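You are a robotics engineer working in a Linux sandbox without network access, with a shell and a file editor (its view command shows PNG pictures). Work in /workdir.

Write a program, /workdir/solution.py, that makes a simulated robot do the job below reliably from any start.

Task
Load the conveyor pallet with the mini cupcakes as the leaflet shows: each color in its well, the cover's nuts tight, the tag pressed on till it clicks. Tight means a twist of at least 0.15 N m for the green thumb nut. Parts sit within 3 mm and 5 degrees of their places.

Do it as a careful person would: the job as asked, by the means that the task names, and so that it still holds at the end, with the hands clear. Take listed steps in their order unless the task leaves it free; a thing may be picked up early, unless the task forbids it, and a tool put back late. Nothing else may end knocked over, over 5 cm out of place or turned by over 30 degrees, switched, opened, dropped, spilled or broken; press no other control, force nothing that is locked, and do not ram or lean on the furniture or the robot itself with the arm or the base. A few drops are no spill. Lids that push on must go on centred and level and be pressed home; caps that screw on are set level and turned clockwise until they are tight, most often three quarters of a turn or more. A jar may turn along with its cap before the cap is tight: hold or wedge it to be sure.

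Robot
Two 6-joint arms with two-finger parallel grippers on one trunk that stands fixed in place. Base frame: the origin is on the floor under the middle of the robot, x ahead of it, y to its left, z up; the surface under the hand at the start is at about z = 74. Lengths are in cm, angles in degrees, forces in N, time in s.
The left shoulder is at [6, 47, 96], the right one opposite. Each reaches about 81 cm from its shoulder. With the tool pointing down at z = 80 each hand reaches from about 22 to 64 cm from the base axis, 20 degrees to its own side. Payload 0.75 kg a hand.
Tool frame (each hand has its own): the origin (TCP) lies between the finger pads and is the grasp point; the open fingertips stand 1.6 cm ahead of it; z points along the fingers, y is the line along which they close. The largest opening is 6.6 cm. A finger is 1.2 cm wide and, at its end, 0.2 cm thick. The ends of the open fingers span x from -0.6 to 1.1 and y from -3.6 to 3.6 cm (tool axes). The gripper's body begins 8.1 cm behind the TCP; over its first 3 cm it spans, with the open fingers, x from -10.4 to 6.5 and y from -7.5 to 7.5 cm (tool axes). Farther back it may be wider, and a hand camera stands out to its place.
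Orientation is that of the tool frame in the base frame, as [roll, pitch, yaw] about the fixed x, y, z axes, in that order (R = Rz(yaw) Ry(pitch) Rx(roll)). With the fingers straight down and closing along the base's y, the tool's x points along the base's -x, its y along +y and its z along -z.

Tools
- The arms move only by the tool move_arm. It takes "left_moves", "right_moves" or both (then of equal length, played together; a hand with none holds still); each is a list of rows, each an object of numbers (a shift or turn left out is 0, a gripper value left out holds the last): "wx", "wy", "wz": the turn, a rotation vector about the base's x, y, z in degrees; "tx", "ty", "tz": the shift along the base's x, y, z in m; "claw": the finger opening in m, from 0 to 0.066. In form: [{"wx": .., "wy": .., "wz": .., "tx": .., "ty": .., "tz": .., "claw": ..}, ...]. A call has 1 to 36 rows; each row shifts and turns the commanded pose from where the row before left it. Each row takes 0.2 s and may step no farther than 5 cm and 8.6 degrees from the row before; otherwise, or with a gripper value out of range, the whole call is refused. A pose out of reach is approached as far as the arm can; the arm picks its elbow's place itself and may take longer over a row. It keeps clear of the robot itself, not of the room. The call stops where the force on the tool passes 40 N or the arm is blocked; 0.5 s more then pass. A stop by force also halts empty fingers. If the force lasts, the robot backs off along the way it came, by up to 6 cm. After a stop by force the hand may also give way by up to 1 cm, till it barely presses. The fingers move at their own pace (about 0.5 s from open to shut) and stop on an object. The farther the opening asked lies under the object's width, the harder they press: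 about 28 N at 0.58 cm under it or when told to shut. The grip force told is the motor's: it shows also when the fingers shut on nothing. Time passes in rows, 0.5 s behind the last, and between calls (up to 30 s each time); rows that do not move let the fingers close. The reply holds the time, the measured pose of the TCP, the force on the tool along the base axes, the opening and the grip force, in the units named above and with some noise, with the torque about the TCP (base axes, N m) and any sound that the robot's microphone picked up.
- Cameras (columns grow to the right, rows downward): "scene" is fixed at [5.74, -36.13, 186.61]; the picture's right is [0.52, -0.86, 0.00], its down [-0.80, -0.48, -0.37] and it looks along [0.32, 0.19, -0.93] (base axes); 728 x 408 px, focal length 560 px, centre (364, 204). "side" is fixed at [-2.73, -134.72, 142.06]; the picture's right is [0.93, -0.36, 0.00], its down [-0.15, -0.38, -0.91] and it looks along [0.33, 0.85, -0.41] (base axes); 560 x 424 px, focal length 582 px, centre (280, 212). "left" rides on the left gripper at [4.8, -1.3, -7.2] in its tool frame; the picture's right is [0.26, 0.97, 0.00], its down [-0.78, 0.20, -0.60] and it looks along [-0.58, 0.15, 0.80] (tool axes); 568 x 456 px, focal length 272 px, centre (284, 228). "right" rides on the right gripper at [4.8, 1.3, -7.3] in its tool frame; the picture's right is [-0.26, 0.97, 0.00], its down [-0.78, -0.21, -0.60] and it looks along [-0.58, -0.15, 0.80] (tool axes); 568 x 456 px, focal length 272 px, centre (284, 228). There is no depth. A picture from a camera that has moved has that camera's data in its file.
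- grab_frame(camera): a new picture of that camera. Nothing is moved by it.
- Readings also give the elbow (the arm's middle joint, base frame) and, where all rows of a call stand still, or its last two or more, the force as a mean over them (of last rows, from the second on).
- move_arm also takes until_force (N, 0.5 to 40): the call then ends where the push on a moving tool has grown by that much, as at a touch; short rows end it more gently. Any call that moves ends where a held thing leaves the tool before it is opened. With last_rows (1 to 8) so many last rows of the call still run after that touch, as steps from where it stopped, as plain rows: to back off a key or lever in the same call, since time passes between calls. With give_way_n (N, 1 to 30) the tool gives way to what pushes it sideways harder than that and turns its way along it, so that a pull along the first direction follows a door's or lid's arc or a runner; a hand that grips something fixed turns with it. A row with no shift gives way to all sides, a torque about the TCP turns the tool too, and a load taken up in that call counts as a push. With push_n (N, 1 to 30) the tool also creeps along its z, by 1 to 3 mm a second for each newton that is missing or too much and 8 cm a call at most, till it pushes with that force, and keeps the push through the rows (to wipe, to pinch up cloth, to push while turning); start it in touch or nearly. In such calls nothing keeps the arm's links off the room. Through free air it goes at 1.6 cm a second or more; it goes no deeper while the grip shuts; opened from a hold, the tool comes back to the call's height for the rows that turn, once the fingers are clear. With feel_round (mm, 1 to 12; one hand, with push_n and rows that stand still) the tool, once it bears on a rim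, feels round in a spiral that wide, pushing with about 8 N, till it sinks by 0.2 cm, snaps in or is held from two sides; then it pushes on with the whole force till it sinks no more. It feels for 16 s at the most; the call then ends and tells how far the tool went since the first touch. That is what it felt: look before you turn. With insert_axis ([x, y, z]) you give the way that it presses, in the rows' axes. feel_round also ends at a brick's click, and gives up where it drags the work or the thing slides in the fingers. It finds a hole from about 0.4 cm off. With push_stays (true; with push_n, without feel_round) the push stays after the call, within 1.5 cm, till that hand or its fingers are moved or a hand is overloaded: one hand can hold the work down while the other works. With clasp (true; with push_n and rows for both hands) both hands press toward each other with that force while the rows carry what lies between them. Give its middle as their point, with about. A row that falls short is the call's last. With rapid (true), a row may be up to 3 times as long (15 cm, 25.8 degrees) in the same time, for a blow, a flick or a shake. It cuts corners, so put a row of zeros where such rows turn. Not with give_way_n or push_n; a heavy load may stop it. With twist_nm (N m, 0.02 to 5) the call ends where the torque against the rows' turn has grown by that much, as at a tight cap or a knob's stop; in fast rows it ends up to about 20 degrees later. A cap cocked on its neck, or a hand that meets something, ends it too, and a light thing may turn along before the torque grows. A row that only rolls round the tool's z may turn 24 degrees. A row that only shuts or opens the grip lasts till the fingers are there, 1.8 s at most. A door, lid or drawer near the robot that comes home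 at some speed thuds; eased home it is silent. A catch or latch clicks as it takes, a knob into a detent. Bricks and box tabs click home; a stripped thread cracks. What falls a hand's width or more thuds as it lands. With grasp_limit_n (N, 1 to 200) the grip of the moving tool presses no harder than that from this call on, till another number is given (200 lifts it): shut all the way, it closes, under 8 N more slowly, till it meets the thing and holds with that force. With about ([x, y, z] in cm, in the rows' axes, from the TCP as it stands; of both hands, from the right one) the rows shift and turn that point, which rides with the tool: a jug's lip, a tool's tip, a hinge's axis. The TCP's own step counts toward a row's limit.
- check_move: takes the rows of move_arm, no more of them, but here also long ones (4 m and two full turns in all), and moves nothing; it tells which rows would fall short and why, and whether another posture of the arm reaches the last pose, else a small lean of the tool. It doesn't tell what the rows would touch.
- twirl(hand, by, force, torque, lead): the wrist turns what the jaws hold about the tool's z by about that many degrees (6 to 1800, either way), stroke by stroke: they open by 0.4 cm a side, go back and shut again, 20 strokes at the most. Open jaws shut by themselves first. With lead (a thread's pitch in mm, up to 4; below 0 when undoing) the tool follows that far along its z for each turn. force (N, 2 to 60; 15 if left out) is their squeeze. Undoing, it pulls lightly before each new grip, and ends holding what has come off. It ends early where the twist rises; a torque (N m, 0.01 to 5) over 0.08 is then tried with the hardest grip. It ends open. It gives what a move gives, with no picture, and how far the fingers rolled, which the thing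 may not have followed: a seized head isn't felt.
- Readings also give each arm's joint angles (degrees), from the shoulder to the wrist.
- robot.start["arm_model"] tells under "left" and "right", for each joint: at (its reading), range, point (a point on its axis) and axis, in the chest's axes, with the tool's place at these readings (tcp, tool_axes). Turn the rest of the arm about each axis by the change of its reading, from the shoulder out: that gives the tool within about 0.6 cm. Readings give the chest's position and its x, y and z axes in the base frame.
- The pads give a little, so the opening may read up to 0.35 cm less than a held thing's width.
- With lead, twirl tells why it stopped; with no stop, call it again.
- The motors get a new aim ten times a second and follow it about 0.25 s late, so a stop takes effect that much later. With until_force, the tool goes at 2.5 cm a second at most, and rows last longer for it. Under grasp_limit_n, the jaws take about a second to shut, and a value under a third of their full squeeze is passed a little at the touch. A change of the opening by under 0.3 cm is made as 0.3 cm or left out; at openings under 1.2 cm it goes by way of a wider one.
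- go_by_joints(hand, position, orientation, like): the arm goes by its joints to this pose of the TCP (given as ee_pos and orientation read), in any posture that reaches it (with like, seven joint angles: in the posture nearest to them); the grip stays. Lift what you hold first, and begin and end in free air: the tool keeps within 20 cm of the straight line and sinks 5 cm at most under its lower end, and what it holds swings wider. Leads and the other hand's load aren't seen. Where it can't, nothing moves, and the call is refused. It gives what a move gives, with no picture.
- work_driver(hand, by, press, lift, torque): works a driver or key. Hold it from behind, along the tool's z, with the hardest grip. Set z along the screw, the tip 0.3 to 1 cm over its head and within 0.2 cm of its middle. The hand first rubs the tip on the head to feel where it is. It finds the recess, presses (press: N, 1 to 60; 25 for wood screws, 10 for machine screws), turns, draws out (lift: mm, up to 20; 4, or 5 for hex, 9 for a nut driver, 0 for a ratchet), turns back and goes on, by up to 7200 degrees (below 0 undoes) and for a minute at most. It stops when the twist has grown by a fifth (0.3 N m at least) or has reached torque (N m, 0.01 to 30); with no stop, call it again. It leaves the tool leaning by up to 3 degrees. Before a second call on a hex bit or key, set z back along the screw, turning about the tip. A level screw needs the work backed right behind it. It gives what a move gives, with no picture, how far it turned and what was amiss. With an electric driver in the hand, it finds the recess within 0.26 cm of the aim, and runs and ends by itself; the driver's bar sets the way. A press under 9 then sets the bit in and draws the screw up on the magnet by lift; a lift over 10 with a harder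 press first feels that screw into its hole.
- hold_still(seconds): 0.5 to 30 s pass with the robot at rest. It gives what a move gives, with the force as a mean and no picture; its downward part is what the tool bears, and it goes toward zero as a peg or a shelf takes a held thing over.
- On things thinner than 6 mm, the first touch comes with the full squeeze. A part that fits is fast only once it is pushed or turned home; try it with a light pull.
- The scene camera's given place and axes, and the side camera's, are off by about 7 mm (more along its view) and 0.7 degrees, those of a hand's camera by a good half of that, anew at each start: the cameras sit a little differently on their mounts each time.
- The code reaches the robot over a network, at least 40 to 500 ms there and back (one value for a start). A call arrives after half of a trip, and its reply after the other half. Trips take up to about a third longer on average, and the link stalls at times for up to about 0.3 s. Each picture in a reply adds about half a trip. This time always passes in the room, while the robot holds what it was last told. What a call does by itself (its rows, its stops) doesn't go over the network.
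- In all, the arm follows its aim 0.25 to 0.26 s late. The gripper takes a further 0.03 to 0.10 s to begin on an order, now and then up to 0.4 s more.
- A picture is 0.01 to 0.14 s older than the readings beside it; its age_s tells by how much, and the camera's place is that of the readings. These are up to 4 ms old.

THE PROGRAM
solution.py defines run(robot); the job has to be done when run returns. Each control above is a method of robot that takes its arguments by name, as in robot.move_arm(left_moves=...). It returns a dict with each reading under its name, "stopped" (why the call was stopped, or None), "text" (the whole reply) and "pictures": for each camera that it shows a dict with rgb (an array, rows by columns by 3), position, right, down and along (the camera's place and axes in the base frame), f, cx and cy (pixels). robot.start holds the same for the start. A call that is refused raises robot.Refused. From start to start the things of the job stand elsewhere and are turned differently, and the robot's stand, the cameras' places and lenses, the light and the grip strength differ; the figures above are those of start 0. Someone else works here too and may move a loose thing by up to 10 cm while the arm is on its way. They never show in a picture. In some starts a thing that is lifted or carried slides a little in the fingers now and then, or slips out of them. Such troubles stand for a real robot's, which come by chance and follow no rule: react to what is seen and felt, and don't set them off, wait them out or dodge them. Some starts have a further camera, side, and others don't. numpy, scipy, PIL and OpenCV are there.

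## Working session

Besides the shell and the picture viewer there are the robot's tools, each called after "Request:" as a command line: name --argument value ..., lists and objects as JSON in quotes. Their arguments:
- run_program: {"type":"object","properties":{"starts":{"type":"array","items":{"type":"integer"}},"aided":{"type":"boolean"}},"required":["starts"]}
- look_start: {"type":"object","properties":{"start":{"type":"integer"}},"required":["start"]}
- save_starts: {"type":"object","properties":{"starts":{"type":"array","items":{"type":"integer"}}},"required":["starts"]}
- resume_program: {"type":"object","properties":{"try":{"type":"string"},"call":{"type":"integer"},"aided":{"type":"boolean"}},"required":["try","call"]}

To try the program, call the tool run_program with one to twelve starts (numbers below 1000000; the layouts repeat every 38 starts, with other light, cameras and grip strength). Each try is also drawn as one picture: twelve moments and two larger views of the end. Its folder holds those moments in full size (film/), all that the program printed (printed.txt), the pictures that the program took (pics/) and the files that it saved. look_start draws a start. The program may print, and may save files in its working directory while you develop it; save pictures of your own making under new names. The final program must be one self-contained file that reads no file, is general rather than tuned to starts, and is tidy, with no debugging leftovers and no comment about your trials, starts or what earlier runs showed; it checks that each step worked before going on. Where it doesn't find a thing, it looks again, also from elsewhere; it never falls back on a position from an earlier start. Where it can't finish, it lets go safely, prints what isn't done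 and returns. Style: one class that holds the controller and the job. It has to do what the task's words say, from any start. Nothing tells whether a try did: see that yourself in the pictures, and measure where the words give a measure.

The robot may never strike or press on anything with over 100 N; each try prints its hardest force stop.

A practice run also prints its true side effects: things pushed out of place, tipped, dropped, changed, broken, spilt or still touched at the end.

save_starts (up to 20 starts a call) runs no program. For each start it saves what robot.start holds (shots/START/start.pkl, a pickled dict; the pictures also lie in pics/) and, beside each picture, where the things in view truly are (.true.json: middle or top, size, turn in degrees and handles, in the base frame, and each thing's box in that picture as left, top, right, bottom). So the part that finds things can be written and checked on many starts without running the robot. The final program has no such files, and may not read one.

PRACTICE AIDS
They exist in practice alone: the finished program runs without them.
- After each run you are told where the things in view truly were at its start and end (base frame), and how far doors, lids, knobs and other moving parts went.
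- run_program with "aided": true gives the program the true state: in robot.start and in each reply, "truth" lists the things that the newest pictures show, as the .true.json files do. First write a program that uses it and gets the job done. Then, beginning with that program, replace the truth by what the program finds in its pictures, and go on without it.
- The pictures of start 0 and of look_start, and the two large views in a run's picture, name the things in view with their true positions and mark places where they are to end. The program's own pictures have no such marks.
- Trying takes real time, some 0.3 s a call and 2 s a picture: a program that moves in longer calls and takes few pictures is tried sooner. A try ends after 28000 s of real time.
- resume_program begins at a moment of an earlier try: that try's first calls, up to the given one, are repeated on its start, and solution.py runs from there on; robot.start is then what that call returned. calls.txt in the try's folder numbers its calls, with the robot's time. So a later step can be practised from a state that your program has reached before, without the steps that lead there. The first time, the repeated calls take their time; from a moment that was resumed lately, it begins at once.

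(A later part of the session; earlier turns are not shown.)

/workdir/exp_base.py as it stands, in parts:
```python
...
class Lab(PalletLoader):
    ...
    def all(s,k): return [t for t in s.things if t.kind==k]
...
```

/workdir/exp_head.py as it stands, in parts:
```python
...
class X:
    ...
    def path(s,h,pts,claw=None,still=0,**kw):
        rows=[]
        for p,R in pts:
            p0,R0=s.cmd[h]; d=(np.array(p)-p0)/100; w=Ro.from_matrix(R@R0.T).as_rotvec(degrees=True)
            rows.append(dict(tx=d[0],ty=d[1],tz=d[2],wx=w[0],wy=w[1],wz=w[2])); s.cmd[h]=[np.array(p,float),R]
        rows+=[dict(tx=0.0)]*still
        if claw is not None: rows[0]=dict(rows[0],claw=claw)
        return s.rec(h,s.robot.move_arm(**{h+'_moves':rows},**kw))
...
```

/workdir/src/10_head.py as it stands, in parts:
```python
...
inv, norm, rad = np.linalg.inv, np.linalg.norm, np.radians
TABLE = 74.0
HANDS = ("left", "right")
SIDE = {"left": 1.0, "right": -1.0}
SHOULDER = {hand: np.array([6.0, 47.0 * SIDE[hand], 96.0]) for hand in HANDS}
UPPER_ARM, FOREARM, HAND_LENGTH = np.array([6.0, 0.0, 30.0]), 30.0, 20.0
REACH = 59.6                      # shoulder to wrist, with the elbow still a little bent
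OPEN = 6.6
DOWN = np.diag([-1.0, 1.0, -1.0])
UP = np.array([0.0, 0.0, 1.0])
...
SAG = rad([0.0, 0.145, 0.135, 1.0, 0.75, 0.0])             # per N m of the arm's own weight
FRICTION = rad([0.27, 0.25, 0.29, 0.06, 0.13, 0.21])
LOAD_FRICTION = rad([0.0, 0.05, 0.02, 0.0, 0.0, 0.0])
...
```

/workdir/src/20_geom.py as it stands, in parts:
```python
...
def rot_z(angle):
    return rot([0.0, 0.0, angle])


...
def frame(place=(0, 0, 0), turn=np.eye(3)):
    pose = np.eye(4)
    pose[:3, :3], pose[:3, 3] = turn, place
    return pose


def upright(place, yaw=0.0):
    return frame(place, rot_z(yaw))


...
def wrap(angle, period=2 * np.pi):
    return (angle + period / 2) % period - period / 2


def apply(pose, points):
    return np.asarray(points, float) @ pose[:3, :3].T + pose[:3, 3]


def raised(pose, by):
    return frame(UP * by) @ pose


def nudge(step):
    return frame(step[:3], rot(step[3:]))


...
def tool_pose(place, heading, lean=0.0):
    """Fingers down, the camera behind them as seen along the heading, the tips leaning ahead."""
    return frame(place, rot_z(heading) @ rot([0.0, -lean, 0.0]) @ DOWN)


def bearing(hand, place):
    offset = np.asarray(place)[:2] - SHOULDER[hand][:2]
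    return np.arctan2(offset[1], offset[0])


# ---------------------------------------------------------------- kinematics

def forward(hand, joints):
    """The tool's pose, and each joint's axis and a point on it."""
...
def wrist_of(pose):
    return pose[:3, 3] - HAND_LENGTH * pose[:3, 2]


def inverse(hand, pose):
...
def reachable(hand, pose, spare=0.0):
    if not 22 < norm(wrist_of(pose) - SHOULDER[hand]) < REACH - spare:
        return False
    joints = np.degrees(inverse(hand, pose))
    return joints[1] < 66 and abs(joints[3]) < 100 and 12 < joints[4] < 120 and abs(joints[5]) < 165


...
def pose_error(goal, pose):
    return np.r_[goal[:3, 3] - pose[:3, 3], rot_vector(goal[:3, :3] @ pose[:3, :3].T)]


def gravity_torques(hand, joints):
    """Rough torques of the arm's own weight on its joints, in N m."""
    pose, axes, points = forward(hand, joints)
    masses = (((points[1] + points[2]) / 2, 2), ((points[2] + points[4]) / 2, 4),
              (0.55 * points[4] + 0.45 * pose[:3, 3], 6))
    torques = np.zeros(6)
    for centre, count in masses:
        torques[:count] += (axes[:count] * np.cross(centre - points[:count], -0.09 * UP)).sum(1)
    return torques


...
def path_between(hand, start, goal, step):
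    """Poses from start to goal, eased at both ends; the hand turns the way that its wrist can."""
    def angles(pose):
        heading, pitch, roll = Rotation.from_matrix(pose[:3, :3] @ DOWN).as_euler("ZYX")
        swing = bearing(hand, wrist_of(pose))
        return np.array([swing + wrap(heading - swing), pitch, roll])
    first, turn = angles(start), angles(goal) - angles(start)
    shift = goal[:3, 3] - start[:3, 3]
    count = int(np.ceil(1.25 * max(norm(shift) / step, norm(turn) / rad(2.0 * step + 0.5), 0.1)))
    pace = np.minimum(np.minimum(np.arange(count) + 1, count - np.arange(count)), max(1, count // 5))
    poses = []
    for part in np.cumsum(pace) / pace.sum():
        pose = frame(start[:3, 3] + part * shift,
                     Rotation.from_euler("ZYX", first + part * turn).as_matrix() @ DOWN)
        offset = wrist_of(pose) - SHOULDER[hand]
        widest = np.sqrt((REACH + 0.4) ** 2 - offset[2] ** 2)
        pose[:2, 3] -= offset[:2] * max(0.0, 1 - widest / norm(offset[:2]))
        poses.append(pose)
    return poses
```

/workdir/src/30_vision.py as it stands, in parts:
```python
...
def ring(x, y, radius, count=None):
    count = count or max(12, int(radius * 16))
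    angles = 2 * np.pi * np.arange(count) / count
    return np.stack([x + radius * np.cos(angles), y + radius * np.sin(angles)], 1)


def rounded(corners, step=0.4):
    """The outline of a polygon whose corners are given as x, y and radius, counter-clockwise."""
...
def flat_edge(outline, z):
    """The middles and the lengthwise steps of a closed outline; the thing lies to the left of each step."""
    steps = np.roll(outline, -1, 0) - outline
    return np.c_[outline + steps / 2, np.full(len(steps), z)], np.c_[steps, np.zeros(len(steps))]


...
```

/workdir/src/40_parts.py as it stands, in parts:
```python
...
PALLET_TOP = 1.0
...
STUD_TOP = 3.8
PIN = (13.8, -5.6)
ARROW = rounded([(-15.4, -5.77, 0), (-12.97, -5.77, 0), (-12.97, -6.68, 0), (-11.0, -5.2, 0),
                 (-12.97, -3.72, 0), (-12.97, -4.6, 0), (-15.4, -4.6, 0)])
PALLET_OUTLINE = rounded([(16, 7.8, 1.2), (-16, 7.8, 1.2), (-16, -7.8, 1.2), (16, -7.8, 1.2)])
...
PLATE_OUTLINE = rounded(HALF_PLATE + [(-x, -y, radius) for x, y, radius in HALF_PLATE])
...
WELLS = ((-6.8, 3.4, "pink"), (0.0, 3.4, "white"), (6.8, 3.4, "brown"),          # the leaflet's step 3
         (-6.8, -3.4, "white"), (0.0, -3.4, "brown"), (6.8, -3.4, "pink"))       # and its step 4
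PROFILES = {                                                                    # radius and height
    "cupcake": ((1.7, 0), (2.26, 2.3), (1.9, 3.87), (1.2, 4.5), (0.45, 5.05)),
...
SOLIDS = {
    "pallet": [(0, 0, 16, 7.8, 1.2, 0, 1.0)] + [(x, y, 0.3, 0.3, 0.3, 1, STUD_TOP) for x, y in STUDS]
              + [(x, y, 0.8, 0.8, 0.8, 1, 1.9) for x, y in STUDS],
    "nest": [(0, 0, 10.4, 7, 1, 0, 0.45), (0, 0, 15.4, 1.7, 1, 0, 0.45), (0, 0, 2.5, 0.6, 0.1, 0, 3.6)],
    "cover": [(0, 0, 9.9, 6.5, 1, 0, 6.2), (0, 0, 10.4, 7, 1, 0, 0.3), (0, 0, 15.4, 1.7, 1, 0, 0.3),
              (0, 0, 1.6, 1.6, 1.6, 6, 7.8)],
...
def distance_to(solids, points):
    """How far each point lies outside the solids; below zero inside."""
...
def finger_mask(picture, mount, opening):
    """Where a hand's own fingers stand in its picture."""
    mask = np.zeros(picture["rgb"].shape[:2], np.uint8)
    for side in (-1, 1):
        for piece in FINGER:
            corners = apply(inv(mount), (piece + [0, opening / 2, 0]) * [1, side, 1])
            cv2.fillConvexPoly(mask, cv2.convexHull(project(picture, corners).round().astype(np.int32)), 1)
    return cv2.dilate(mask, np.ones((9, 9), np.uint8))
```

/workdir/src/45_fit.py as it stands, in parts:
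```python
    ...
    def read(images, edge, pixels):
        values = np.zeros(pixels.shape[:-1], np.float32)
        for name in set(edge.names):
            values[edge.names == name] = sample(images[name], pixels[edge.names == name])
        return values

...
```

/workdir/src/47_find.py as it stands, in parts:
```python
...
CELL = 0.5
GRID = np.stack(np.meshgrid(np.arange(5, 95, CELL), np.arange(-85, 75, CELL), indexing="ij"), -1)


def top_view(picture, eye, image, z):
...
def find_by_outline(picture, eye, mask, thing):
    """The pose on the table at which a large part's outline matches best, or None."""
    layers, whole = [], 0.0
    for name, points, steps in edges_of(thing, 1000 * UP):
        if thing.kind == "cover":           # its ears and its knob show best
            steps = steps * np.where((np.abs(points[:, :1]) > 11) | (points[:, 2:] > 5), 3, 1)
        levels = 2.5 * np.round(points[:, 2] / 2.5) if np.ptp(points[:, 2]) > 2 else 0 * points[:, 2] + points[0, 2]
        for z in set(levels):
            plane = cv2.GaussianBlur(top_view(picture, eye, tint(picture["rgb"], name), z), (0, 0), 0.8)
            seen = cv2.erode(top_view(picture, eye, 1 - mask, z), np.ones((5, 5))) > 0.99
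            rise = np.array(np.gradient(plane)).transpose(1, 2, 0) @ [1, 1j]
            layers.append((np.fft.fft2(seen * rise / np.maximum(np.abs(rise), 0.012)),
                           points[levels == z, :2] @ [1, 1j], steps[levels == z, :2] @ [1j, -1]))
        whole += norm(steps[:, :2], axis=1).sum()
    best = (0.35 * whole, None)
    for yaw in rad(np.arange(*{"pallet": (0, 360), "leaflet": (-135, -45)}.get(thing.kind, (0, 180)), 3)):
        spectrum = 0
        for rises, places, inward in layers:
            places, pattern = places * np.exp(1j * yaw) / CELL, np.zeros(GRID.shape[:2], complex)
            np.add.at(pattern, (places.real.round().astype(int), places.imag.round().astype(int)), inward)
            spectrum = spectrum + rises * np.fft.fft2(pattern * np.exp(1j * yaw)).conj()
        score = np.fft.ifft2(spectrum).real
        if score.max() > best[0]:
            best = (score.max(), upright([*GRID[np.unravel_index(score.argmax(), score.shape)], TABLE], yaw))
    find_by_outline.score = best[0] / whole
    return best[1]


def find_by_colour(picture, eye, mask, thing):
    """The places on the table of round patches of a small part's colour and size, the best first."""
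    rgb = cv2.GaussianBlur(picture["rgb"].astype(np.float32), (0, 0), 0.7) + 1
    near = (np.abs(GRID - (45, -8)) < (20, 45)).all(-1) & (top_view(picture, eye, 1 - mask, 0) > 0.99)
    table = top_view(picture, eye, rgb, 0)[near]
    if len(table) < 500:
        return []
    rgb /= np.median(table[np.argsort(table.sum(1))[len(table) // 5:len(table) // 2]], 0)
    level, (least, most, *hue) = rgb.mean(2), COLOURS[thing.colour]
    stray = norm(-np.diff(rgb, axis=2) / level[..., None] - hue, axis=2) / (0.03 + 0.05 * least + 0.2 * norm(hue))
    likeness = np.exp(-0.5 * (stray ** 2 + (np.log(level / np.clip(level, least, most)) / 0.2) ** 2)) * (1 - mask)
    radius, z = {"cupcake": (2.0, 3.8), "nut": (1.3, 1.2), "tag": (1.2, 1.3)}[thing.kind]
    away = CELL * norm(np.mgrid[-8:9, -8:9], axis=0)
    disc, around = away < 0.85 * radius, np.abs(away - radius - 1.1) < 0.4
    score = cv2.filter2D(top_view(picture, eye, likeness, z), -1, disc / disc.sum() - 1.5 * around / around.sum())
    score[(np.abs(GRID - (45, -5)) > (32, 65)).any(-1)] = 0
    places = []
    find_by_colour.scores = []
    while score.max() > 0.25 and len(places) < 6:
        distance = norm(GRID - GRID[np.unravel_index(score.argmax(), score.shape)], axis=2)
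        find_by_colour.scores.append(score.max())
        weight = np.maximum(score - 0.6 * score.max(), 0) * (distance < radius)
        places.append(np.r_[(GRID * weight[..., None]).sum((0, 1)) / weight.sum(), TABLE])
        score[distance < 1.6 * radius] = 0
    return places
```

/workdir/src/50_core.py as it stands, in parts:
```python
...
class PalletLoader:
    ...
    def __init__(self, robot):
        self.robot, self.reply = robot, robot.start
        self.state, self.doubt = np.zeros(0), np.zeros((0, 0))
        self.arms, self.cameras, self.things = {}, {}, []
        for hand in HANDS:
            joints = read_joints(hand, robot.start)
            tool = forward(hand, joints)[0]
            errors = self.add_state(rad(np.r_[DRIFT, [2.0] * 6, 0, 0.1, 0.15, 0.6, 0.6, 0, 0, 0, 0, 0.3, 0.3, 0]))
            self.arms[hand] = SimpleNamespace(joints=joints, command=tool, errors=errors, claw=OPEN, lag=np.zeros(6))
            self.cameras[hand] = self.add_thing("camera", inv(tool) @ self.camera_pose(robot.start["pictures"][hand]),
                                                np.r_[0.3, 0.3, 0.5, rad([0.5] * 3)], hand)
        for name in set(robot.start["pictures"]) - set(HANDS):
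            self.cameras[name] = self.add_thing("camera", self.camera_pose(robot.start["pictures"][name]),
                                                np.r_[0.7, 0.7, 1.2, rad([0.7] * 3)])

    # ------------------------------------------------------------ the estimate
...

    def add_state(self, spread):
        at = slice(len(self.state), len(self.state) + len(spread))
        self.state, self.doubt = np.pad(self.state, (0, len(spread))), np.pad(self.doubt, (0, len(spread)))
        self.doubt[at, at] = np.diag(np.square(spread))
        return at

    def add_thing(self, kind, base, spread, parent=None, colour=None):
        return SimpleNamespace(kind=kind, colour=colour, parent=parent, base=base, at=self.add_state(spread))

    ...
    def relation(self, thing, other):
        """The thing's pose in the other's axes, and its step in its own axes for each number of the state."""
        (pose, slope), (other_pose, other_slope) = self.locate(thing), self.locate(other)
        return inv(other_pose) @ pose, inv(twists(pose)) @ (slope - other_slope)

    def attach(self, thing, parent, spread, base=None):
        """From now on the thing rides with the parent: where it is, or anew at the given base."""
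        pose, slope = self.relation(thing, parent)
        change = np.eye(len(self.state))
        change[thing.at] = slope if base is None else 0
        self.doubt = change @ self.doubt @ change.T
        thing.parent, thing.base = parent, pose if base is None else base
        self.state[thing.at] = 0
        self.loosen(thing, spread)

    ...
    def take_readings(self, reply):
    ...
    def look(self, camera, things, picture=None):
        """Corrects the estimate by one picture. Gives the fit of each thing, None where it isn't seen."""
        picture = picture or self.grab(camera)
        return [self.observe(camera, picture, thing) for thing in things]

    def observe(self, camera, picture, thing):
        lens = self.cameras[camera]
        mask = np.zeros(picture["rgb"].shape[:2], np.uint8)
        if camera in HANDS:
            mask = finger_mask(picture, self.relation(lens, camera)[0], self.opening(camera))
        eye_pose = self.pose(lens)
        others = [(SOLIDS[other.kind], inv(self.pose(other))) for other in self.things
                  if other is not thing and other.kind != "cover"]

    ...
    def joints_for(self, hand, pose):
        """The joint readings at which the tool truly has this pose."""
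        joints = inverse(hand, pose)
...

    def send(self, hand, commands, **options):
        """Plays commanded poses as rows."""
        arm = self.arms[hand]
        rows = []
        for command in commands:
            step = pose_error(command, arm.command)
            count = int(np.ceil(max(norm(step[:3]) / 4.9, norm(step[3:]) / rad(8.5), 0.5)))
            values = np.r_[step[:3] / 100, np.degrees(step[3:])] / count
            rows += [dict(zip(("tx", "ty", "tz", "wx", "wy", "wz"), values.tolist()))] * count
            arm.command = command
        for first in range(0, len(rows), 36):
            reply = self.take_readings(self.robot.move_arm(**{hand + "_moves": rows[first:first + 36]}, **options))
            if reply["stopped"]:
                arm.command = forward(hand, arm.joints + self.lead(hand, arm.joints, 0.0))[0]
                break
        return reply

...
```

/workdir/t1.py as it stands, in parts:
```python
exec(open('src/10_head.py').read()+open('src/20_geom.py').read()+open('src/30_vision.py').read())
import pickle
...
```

```bash
cd /workdir; python - <<'E'
p='src/47_find.py'; t=open(p).read()
t=t.replace("    best = (0.35 * whole, None)\n",'''    best = ({"leaflet": 0.8, "cover": 0.52}.get(thing.kind, 0.6) * whole, None)\n''')
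t=t.replace("        score = np.fft.ifft2(spectrum).real\n","        score = np.fft.ifft2(spectrum).real * WORK_AREA\n")
t=t.replace("    score[(np.abs(GRID - (45, -5)) > (32, 65)).any(-1)] = 0\n","    score *= WORK_AREA\n")
t=t.replace('indexing="ij"), -1)\n','indexing="ij"), -1)\nWORK_AREA = (np.abs(GRID - (46, -5)) < (33, 65)).all(-1)\n')
t=t.replace("score.max() > 0.25 and","score.max() > 0.42 and")
t=t.replace("    find_by_outline.score = best[0] / whole\n","").replace("    find_by_colour.scores = []\n","").replace("        find_by_colour.scores.append(score.max())\n","")
t=t.replace('''    """The pose on the table at which a large part's outline matches best, or None."""''','''    """The pose on the table at which a large part's outline matches best, in a list that may be empty."""''')
t=t.replace("* whole, None)","* whole, [])").replace("best = (score.max(), upright([*GRID[np.unravel_index(score.argmax(), score.shape)], TABLE], yaw))","best = (score.max(), [upright([*GRID[np.unravel_index(score.argmax(), score.shape)], TABLE], yaw)])")
t=t.replace('''"""The places on the table of round''','''"""The poses on the table of round''').replace("places.append(np.r_[(GRID * weight[..., None]).sum((0, 1)) / weight.sum(), TABLE])","poses.append(upright([*(GRID * weight[..., None]).sum((0, 1)) / weight.sum(), TABLE]))").replace("    places = []\n","    poses = []\n").replace("len(places) < 6","len(poses) < 6").replace("    return places\n","    return poses\n")
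open(p,'w').write(t)

p='src/20_geom.py'; t=open(p).read()
old=t[t.index("    poses = []\n    for part in np.cumsum"):]
new='''    nearest = min(26, *(norm((wrist_of(pose) - SHOULDER[hand])[:2]) for pose in (start, goal)))
    poses = []
    for part in np.cumsum(pace) / pace.sum():
        pose = frame(start[:3, 3] + part * shift,
                     Rotation.from_euler("ZYX", first + part * turn).as_matrix() @ DOWN)
        offset = wrist_of(pose) - SHOULDER[hand]
        radius = np.clip(norm(offset[:2]), nearest, np.sqrt((REACH + 0.4) ** 2 - offset[2] ** 2))
        pose[:2, 3] += offset[:2] * (radius / norm(offset[:2]) - 1)
        poses.append(pose)
    return poses
'''
t=t.replace(old,new)
t=t.replace('''def nudge(step):''','''def backed(pose, by):
    return pose @ frame(-UP * by)


def nudge(step):''')
t=t.replace('''

# ---------------------------------------------------------------- kinematics''','''

def away(hand, pose):
    return norm(pose[:2, 3] - SHOULDER[hand][:2])


def nearest_hand(pose):
    return min(HANDS, key=lambda hand: away(hand, pose))


def lean_for(hand, pose):
    """Roughly the degrees by which the hand has to lean to reach there."""
    return np.degrees(np.arcsin(np.clip((away(hand, pose) - 57.5) / HAND_LENGTH, 0, 1)))


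# ---------------------------------------------------------------- kinematics''')
open(p,'w').write(t)

p='src/40_parts.py'; t=open(p).read()
t=t.replace('''PIN = (13.8, -5.6)
''','''PIN, PIN_TOP = (13.8, -5.6), 2.0
SEAT = {"cupcake": PALLET_TOP, "tag": 1.2, "nest": 1.95, "cover": 2.52, "nut": 3.0}      # heights over the table
''')
open(p,'w').write(t)
E
cat > src/48_room.py <<'E'


# ---------------------------------------------------------------- grips and room for them

def grip_data(height, pad, width, opening, squeeze):
    """Where the pads meet the part: how high on it, and at which x and z of the tool."""
    return SimpleNamespace(height=height, pad=np.array([pad[0], 0, pad[1]]), width=width, opening=opening, squeeze=squeeze)


GRIPS = {
    "nest": grip_data(2.3, (0.3, 0.1), 1.2, 3.0, 200),
    "cover": grip_data(7.15, (0.3, 0.85), 3.15, 4.8, 200),
    "cupcake": grip_data(2.35, (0.25, 0.85), 4.5, 5.8, 4),
    "nut": grip_data(0.95, (0.05, 0.9), 2.65, 3.9, 15),
    "tag": grip_data(1.0, (0.25, 0.9), 2.35, 3.7, 15),
    "stud": grip_data(3.35, (0.3, 0.95), 0.6, 2.2, 200),
}
HEADINGS = rad(np.arange(0, 360, 15))
LEANS = np.arange(0, 49, 6)


def hold_for(kind, heading, lean):
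    """The tool's pose in the axes of a part that it grips."""
    return tool_pose(GRIPS[kind].height * UP, heading, rad(lean)) @ frame(-GRIPS[kind].pad)


def hand_points(opening):
    """Points on the fingers, the gripper's body, its camera and the wrist, in the tool's axes."""
    points = []
    for z in np.linspace(1.55, -6.5, 9):
        low, high, thick = (np.interp(z, (-4.3, 1.55), ends) for ends in ((-2.8, -0.2), (2.9, 0.8), (2.3, 0.2)))
        points += [((low + high) / 2 + along * (high - low) * part, side * (opening / 2 + out), z)
                   for side in (-1, 1) for part, out in ((0.5, 0), (0.32, thick)) for along in (-1, 0, 1)]
    for *xs, half_y, near, far in ((-2.5, 2.5, 7.5, 7.5, 10.5), (2.5, 6.5, 3.5, 7.2, 11), (-11, -2.5, 3.2, 9.7, 14),
                                   (-4.5, 4.5, 4.5, 14, 23)):
        points += [(x, y, -z) for x in np.linspace(*xs, 4) for y in np.linspace(-half_y, half_y, 5) for z in (near, far)]
    return np.array(points)


def footprint(kind):
    if kind == "leaflet":
        return flat_edge(rounded([(-21, 0, 0), (21, 0, 0), (21, 19, 0), (-21, 19, 0)], 1.5), 0)[0]
    outline = {"pallet": PALLET_OUTLINE, "nest": PLATE_OUTLINE, "cover": PLATE_OUTLINE}.get(kind)
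    return flat_edge(ring(0, 0, SOLIDS[kind][0][2]) if outline is None else outline, 0)[0][::3]


def gaps(poses, points, obstacles):
    """How near points that ride with the tool come, in any of the poses, to the table and to each obstacle.
    The farther a point is from the fingertips, the less sure its place, and the more room it is given."""
    margins = np.clip(0.08 * norm(points - 1.55 * UP, axis=1) - 0.25, 0, 0.7)
    points = np.array([apply(pose, points) for pose in poses])
    found = [(points[..., 2] - TABLE - margins).min()]
    for kind, pose in obstacles:
        local = apply(inv(pose), points)
        half = np.abs(np.array(SOLIDS[kind]))
        near = (np.abs(local[..., :2]) < (half[:, :2] + half[:, 2:4]).max(0) + 3).all(-1) & (local[..., 2] < half[:, 6].max() + 3)
        if near.any():
            found.append((distance_to(SOLIDS[kind], local[near]) - np.broadcast_to(margins, near.shape)[near]).min())
    return np.array(found)


def strain(hand, pose, opening, obstacles):
    """How awkward it is to come to the pose and leave it, straight up or along the fingers; inf if it can't be."""
    poses = [pose, raised(pose, 4), backed(pose, 9), raised(pose, 2), backed(pose, 2), backed(pose, 5)]
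    if not all(reachable(hand, pose) for pose in poses[:3]):
        return np.inf
    room = gaps(poses, hand_points(opening), obstacles)
    if room.min() < 0.08:
        return np.inf
    return 2 * (np.maximum(1.2 - room, 0) ** 2).sum() + (inverse(hand, pose)[5] / rad(110)) ** 2


def plan_carry(hand, kind, start, goal, obstacles, most_lean=48, facing=None):
    """The easiest way for the hand to take a part at the start and set it down at the goal (None: anywhere),
    or None. A round part may be set down turned by any angle, a plate by half a turn; facing fixes the tool's
    heading in the goal's axes."""
    headings = rad([0, 180]) if kind == "nest" else HEADINGS
    opening, best = GRIPS[kind].opening, SimpleNamespace(cost=np.inf)
    least = max(lean_for(hand, pose) for pose in (start, start if goal is None else goal)) - 8
    for lean in LEANS[(LEANS >= least) & (LEANS <= most_lean)]:
        cost = lean / 30 + (lean / 25) ** 2
        if cost > best.cost:
            break
        taking = [strain(hand, start @ hold_for(kind, heading, lean), opening, obstacles + [(kind, start)])
                  for heading in headings]
        if min(taking) == np.inf:
            continue
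        for last in (headings if facing is None else [facing]):
            setting = 0 if goal is None else strain(hand, goal @ hold_for(kind, last, lean), opening, obstacles)
            for first, effort in zip(headings, taking):
                fits = kind not in ("nest", "cover") or abs(wrap(last - first, np.pi)) < 0.01
                if fits and cost + effort + setting < best.cost:
                    best = SimpleNamespace(cost=cost + effort + setting, hand=hand, turn=last - first,
                                           hold=hold_for(kind, first, lean))
    return best if best.cost < np.inf else None


def sweep_gap(pallet, shifts, points):
    """How near the pallet comes to the points as it slides by each of the shifts."""
    places = points - np.linspace(0, 1, 9)[:, None, None, None] * np.asarray(shifts)[:, None]
    return distance_to([(0, 0, 16, 7.8, 1.2, -9, 9)], apply(inv(pallet), places)).min((0, 2))
E
python - <<'E'
p='/workdir/src/50_core.py'; t=open(p).read()
t=t.replace('''        return SimpleNamespace(kind=kind, colour=colour, parent=parent, base=base, at=self.add_state(spread))''','''        return SimpleNamespace(at=self.add_state(spread), kind=kind, colour=colour, parent=parent, base=base)''')
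t=t.replace('''errors=errors, claw=OPEN, lag=np.zeros(6))''','''errors=errors, lag=np.zeros(6), parked=False)''')
t=t.replace('''        self.arms, self.cameras, self.things = {}, {}, []
''','''        self.arms, self.cameras = {}, {}
''')
t=t.replace('''np.r_[0.7, 0.7, 1.2, rad([0.7] * 3)])
''','''np.r_[0.7, 0.7, 1.2, rad([0.8] * 3)])
        self.parts = [self.add_thing(kind, None, np.zeros(6), colour=colour) for kind, colour in PARTS]
        self.nest, self.pallet, self.leaflet, self.cover, self.tag = self.parts[:5]
        self.table = self.taken_from = None
''')
t=t.replace('''    def add_state(self, spread):''','''    @property
    def things(self):
        """The parts whose places are known."""
        return [part for part in self.parts if part.base is not None]

    def add_state(self, spread):''')
t=t.replace('''        pose, slope = self.relation(thing, parent)
        change = np.eye(len(self.state))
        change[thing.at] = slope if base is None else 0
        self.doubt = change @ self.doubt @ change.T
        thing.parent, thing.base = parent, pose if base is None else base
''','''        change = np.eye(len(self.state))
        thing.base, change[thing.at] = self.relation(thing, parent) if base is None else (base, 0)
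        self.doubt = change @ self.doubt @ change.T
        thing.parent = parent
''')
t=t[:t.index("    def send(self")]+'''    def play(self, rows, **options):
        """Plays rows for one hand or both. A stop ends the step that is under way."""
        for first in range(0, max(map(len, rows.values())), 36):
            moves = {hand + "_moves": own[first:first + 36] for hand, own in rows.items()}
            reply = self.take_readings(self.robot.move_arm(**moves, **options))
            if reply["stopped"]:
                for hand in rows:
                    self.arms[hand].command = forward(hand, self.arms[hand].joints)[0]
                raise RuntimeError(reply["stopped"])
        return reply

    def lead(self, hand, joints, way):
        """How far the command has to be ahead of each joint, for its sag and for its friction on the given way."""
        torques = gravity_torques(hand, joints)
        return self.arms[hand].lag - SAG * torques + way * (FRICTION + LOAD_FRICTION * np.abs(torques))

    def follow(self, paths, free=False, **options):
        """Moves each hand along its path. A joint's command leads it by its friction and lets it rest at the end;
        in free air the lead is corrected by where the joint ends."""
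        steps, ends = {}, {}
        for hand, poses in paths.items():
            arm = self.arms[hand]
            aim, way, commands = arm.joints.copy(), np.zeros(6), []
            shift = arm.joints - self.joints_for(hand, self.pose(hand))
            for pose in poses:
                joints = self.joints_for(hand, pose) + shift
                due = np.abs(joints - aim) > rad(0.03)
                way[due], aim[due] = np.sign(joints - aim)[due], joints[due]
                commands.append(aim + self.lead(hand, aim, way))
            commands += [commands[-1]] * 2 + [aim + self.lead(hand, aim, 0.0)]
            commands = [arm.command] + [forward(hand, joints)[0] for joints in commands]
            steps[hand] = np.array([pose_error(*pair) for pair in zip(commands[1:], commands)])
            arm.command, arm.parked, ends[hand] = commands[-1], False, (aim, np.abs(way))
        counts = np.ceil(np.max([np.maximum(norm(own[:, :3], axis=1) / 4.9, norm(own[:, 3:], axis=1) / rad(8.5))
                                 for own in steps.values()], 0).clip(1)).astype(int)
        reply = self.play({hand: [row_of(step) for step in np.repeat(own / counts[:, None], counts, 0)]
                           for hand, own in steps.items()}, **options)
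        for hand, (aim, moved) in ends.items():
            self.arms[hand].lag += 0.35 * free * moved * (aim - self.arms[hand].joints)
        return reply

    def move(self, hand, *goals, step=3.0, free=True, **options):
        poses = [self.pose(hand)]
        for goal in goals:
            poses += path_between(hand, poses[-1], goal, step)
        return self.follow({hand: poses[1:]}, free, **options)

    def settle(self, hand, goal, within, tries=3):
        for _ in range(tries):
            error = pose_error(goal, self.pose(hand))
            if norm(error[:3]) < within and norm(error[3:]) < within / 12:
                break
            self.move(hand, goal, step=1.0)

    def resume_control(self, hand):
        """In free air, gives the arm an outright command for where it is, so that later rows add to a known one."""
        arm = self.arms[hand]
        arm.command = forward(hand, arm.joints + self.lead(hand, arm.joints, 0.0))[0]
        self.take_readings(self.robot.go_by_joints(
            hand=hand, position=arm.command[:3, 3].tolist(), like=list(self.reply[hand + "_joint angles"]),
            orientation=Rotation.from_matrix(arm.command[:3, :3]).as_euler("xyz", degrees=True).tolist()))

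    def grip(self, hand, width, **options):
        return self.play({hand: [{"claw": width / 100}]}, **options)

    def held_by(self, hand):
        return next((thing for thing in self.things if thing.parent == hand), None)

    def obstacles(self, *without, shift=(0, 0, 0)):
        """The things that stand about, the pallet and its load as they would after sliding by the shift."""
        return [(thing.kind, frame(np.multiply(shift, self.pallet in (thing, thing.parent))) @ self.pose(thing))
                for thing in self.things if thing.parent not in HANDS and thing not in without]

    def travel(self, hand, goal):
        """Goes to the goal, up, over and down, as low as is clear of everything."""
        start, held = self.pose(hand), self.held_by(hand)
        points, obstacles = hand_points(self.opening(hand)), self.obstacles()
        if held:
            points = np.vstack([points, apply(self.relation(held, hand)[0], footprint(held.kind))])
        for height in np.arange(min(start[2, 3], goal[2, 3]), 112, 1.5):
            over = [raised(pose, max(0, height - pose[2, 3])) for pose in (start, goal)]
            if gaps(over[:1] + path_between(hand, *over, 2.0), points, obstacles).min() > 1.5:
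                stops = [pose for pose, end in zip(over, (goal, start)) if height > min(start[2, 3], goal[2, 3])]
                return self.move(hand, *stops, goal, step=2.5 if held else 4.0)
        raise RuntimeError(f"the {hand} hand has no clear way")

    def park(self, *hands):
        """Takes the hands back over the robot's own stand, out of the cameras' and each other's way."""
        for hand in hands:
            if not self.arms[hand].parked:
                self.travel(hand, PARKED[hand])
                self.arms[hand].parked = True

    def viewpoint(self, hand, target, distance, least_lean=0, roll=0):
        """A free pose from which the hand's camera has the target so far away, clear of the fingers; or None."""
        ray = self.relation(self.cameras[hand], hand)[0] @ [*(distance * np.array([0, -0.4, 0.92])), 1]
        for lean in range(least_lean, 66, 4):
            for swing in (0, -25, 25, -50, 50):
                turn = tool_pose((0, 0, 0), bearing(hand, target) + rad(swing), rad(lean))[:3, :3] @ rot_z(rad(roll))
                pose = frame(target - turn @ ray[:3], turn)
                if reachable(hand, pose, 0.3) and gaps([pose], hand_points(OPEN), self.obstacles()).min() > 3:
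                    return pose
        return None

    def inspect(self, hand, target, distance, things, least_lean=0, roll=0):
        pose = self.viewpoint(hand, target, distance, least_lean, roll)
        if pose is None:
            return [None] * len(things)
        self.travel(hand, pose)
        return self.look(hand, things)
'''
t=t.replace('''                stops = [pose for pose, end in zip(over, (goal, start)) if height > min(start[2, 3], goal[2, 3])]
''','''                stops = [pose for pose, end in zip(over, (start, goal)) if pose[2, 3] > end[2, 3]]
''')
t=t.replace('''        mask = np.zeros(picture["rgb"].shape[:2], np.uint8)
        if camera in HANDS:
            mask = finger_mask(picture, self.relation(lens, camera)[0], self.opening(camera))
        eye_pose = self.pose(lens)
''','''        mask, eye_pose = self.blind_spots(camera, picture), self.pose(lens)
''')
t=t.replace('''    def observe(self, camera''','''    def blind_spots(self, camera, picture):
        if camera in HANDS:
            return finger_mask(picture, self.relation(self.cameras[camera], camera)[0], self.opening(camera))
        return np.zeros(picture["rgb"].shape[:2], np.uint8)

    def observe(self, camera''')
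open(p,'w').write(t)
p='/workdir/src/20_geom.py'; t=open(p).read()
t=t.replace('''def gravity_torques''','''def row_of(step):
    return dict(zip(("tx", "ty", "tz", "wx", "wy", "wz"), np.r_[step[:3] / 100, np.degrees(step[3:])].tolist()))


def gravity_torques''')
t+='''

PARKED = {hand: tool_pose([1, 19.5 * SIDE[hand], 100], rad(-100) * SIDE[hand]) for hand in HANDS}
'''
open(p,'w').write(t)
p='/workdir/src/40_parts.py'; t=open(p).read()
t=t.replace('''PROFILES = {  ''','''PARTS = ([("nest", None), ("pallet", None), ("leaflet", None), ("cover", None), ("tag", "orange")]
         + [("nut", "green")] * 2 + [("cupcake", colour) for _, _, colour in WELLS])
PROFILES = {  ''')
open(p,'w').write(t)
E
```

```text
(no output)
```

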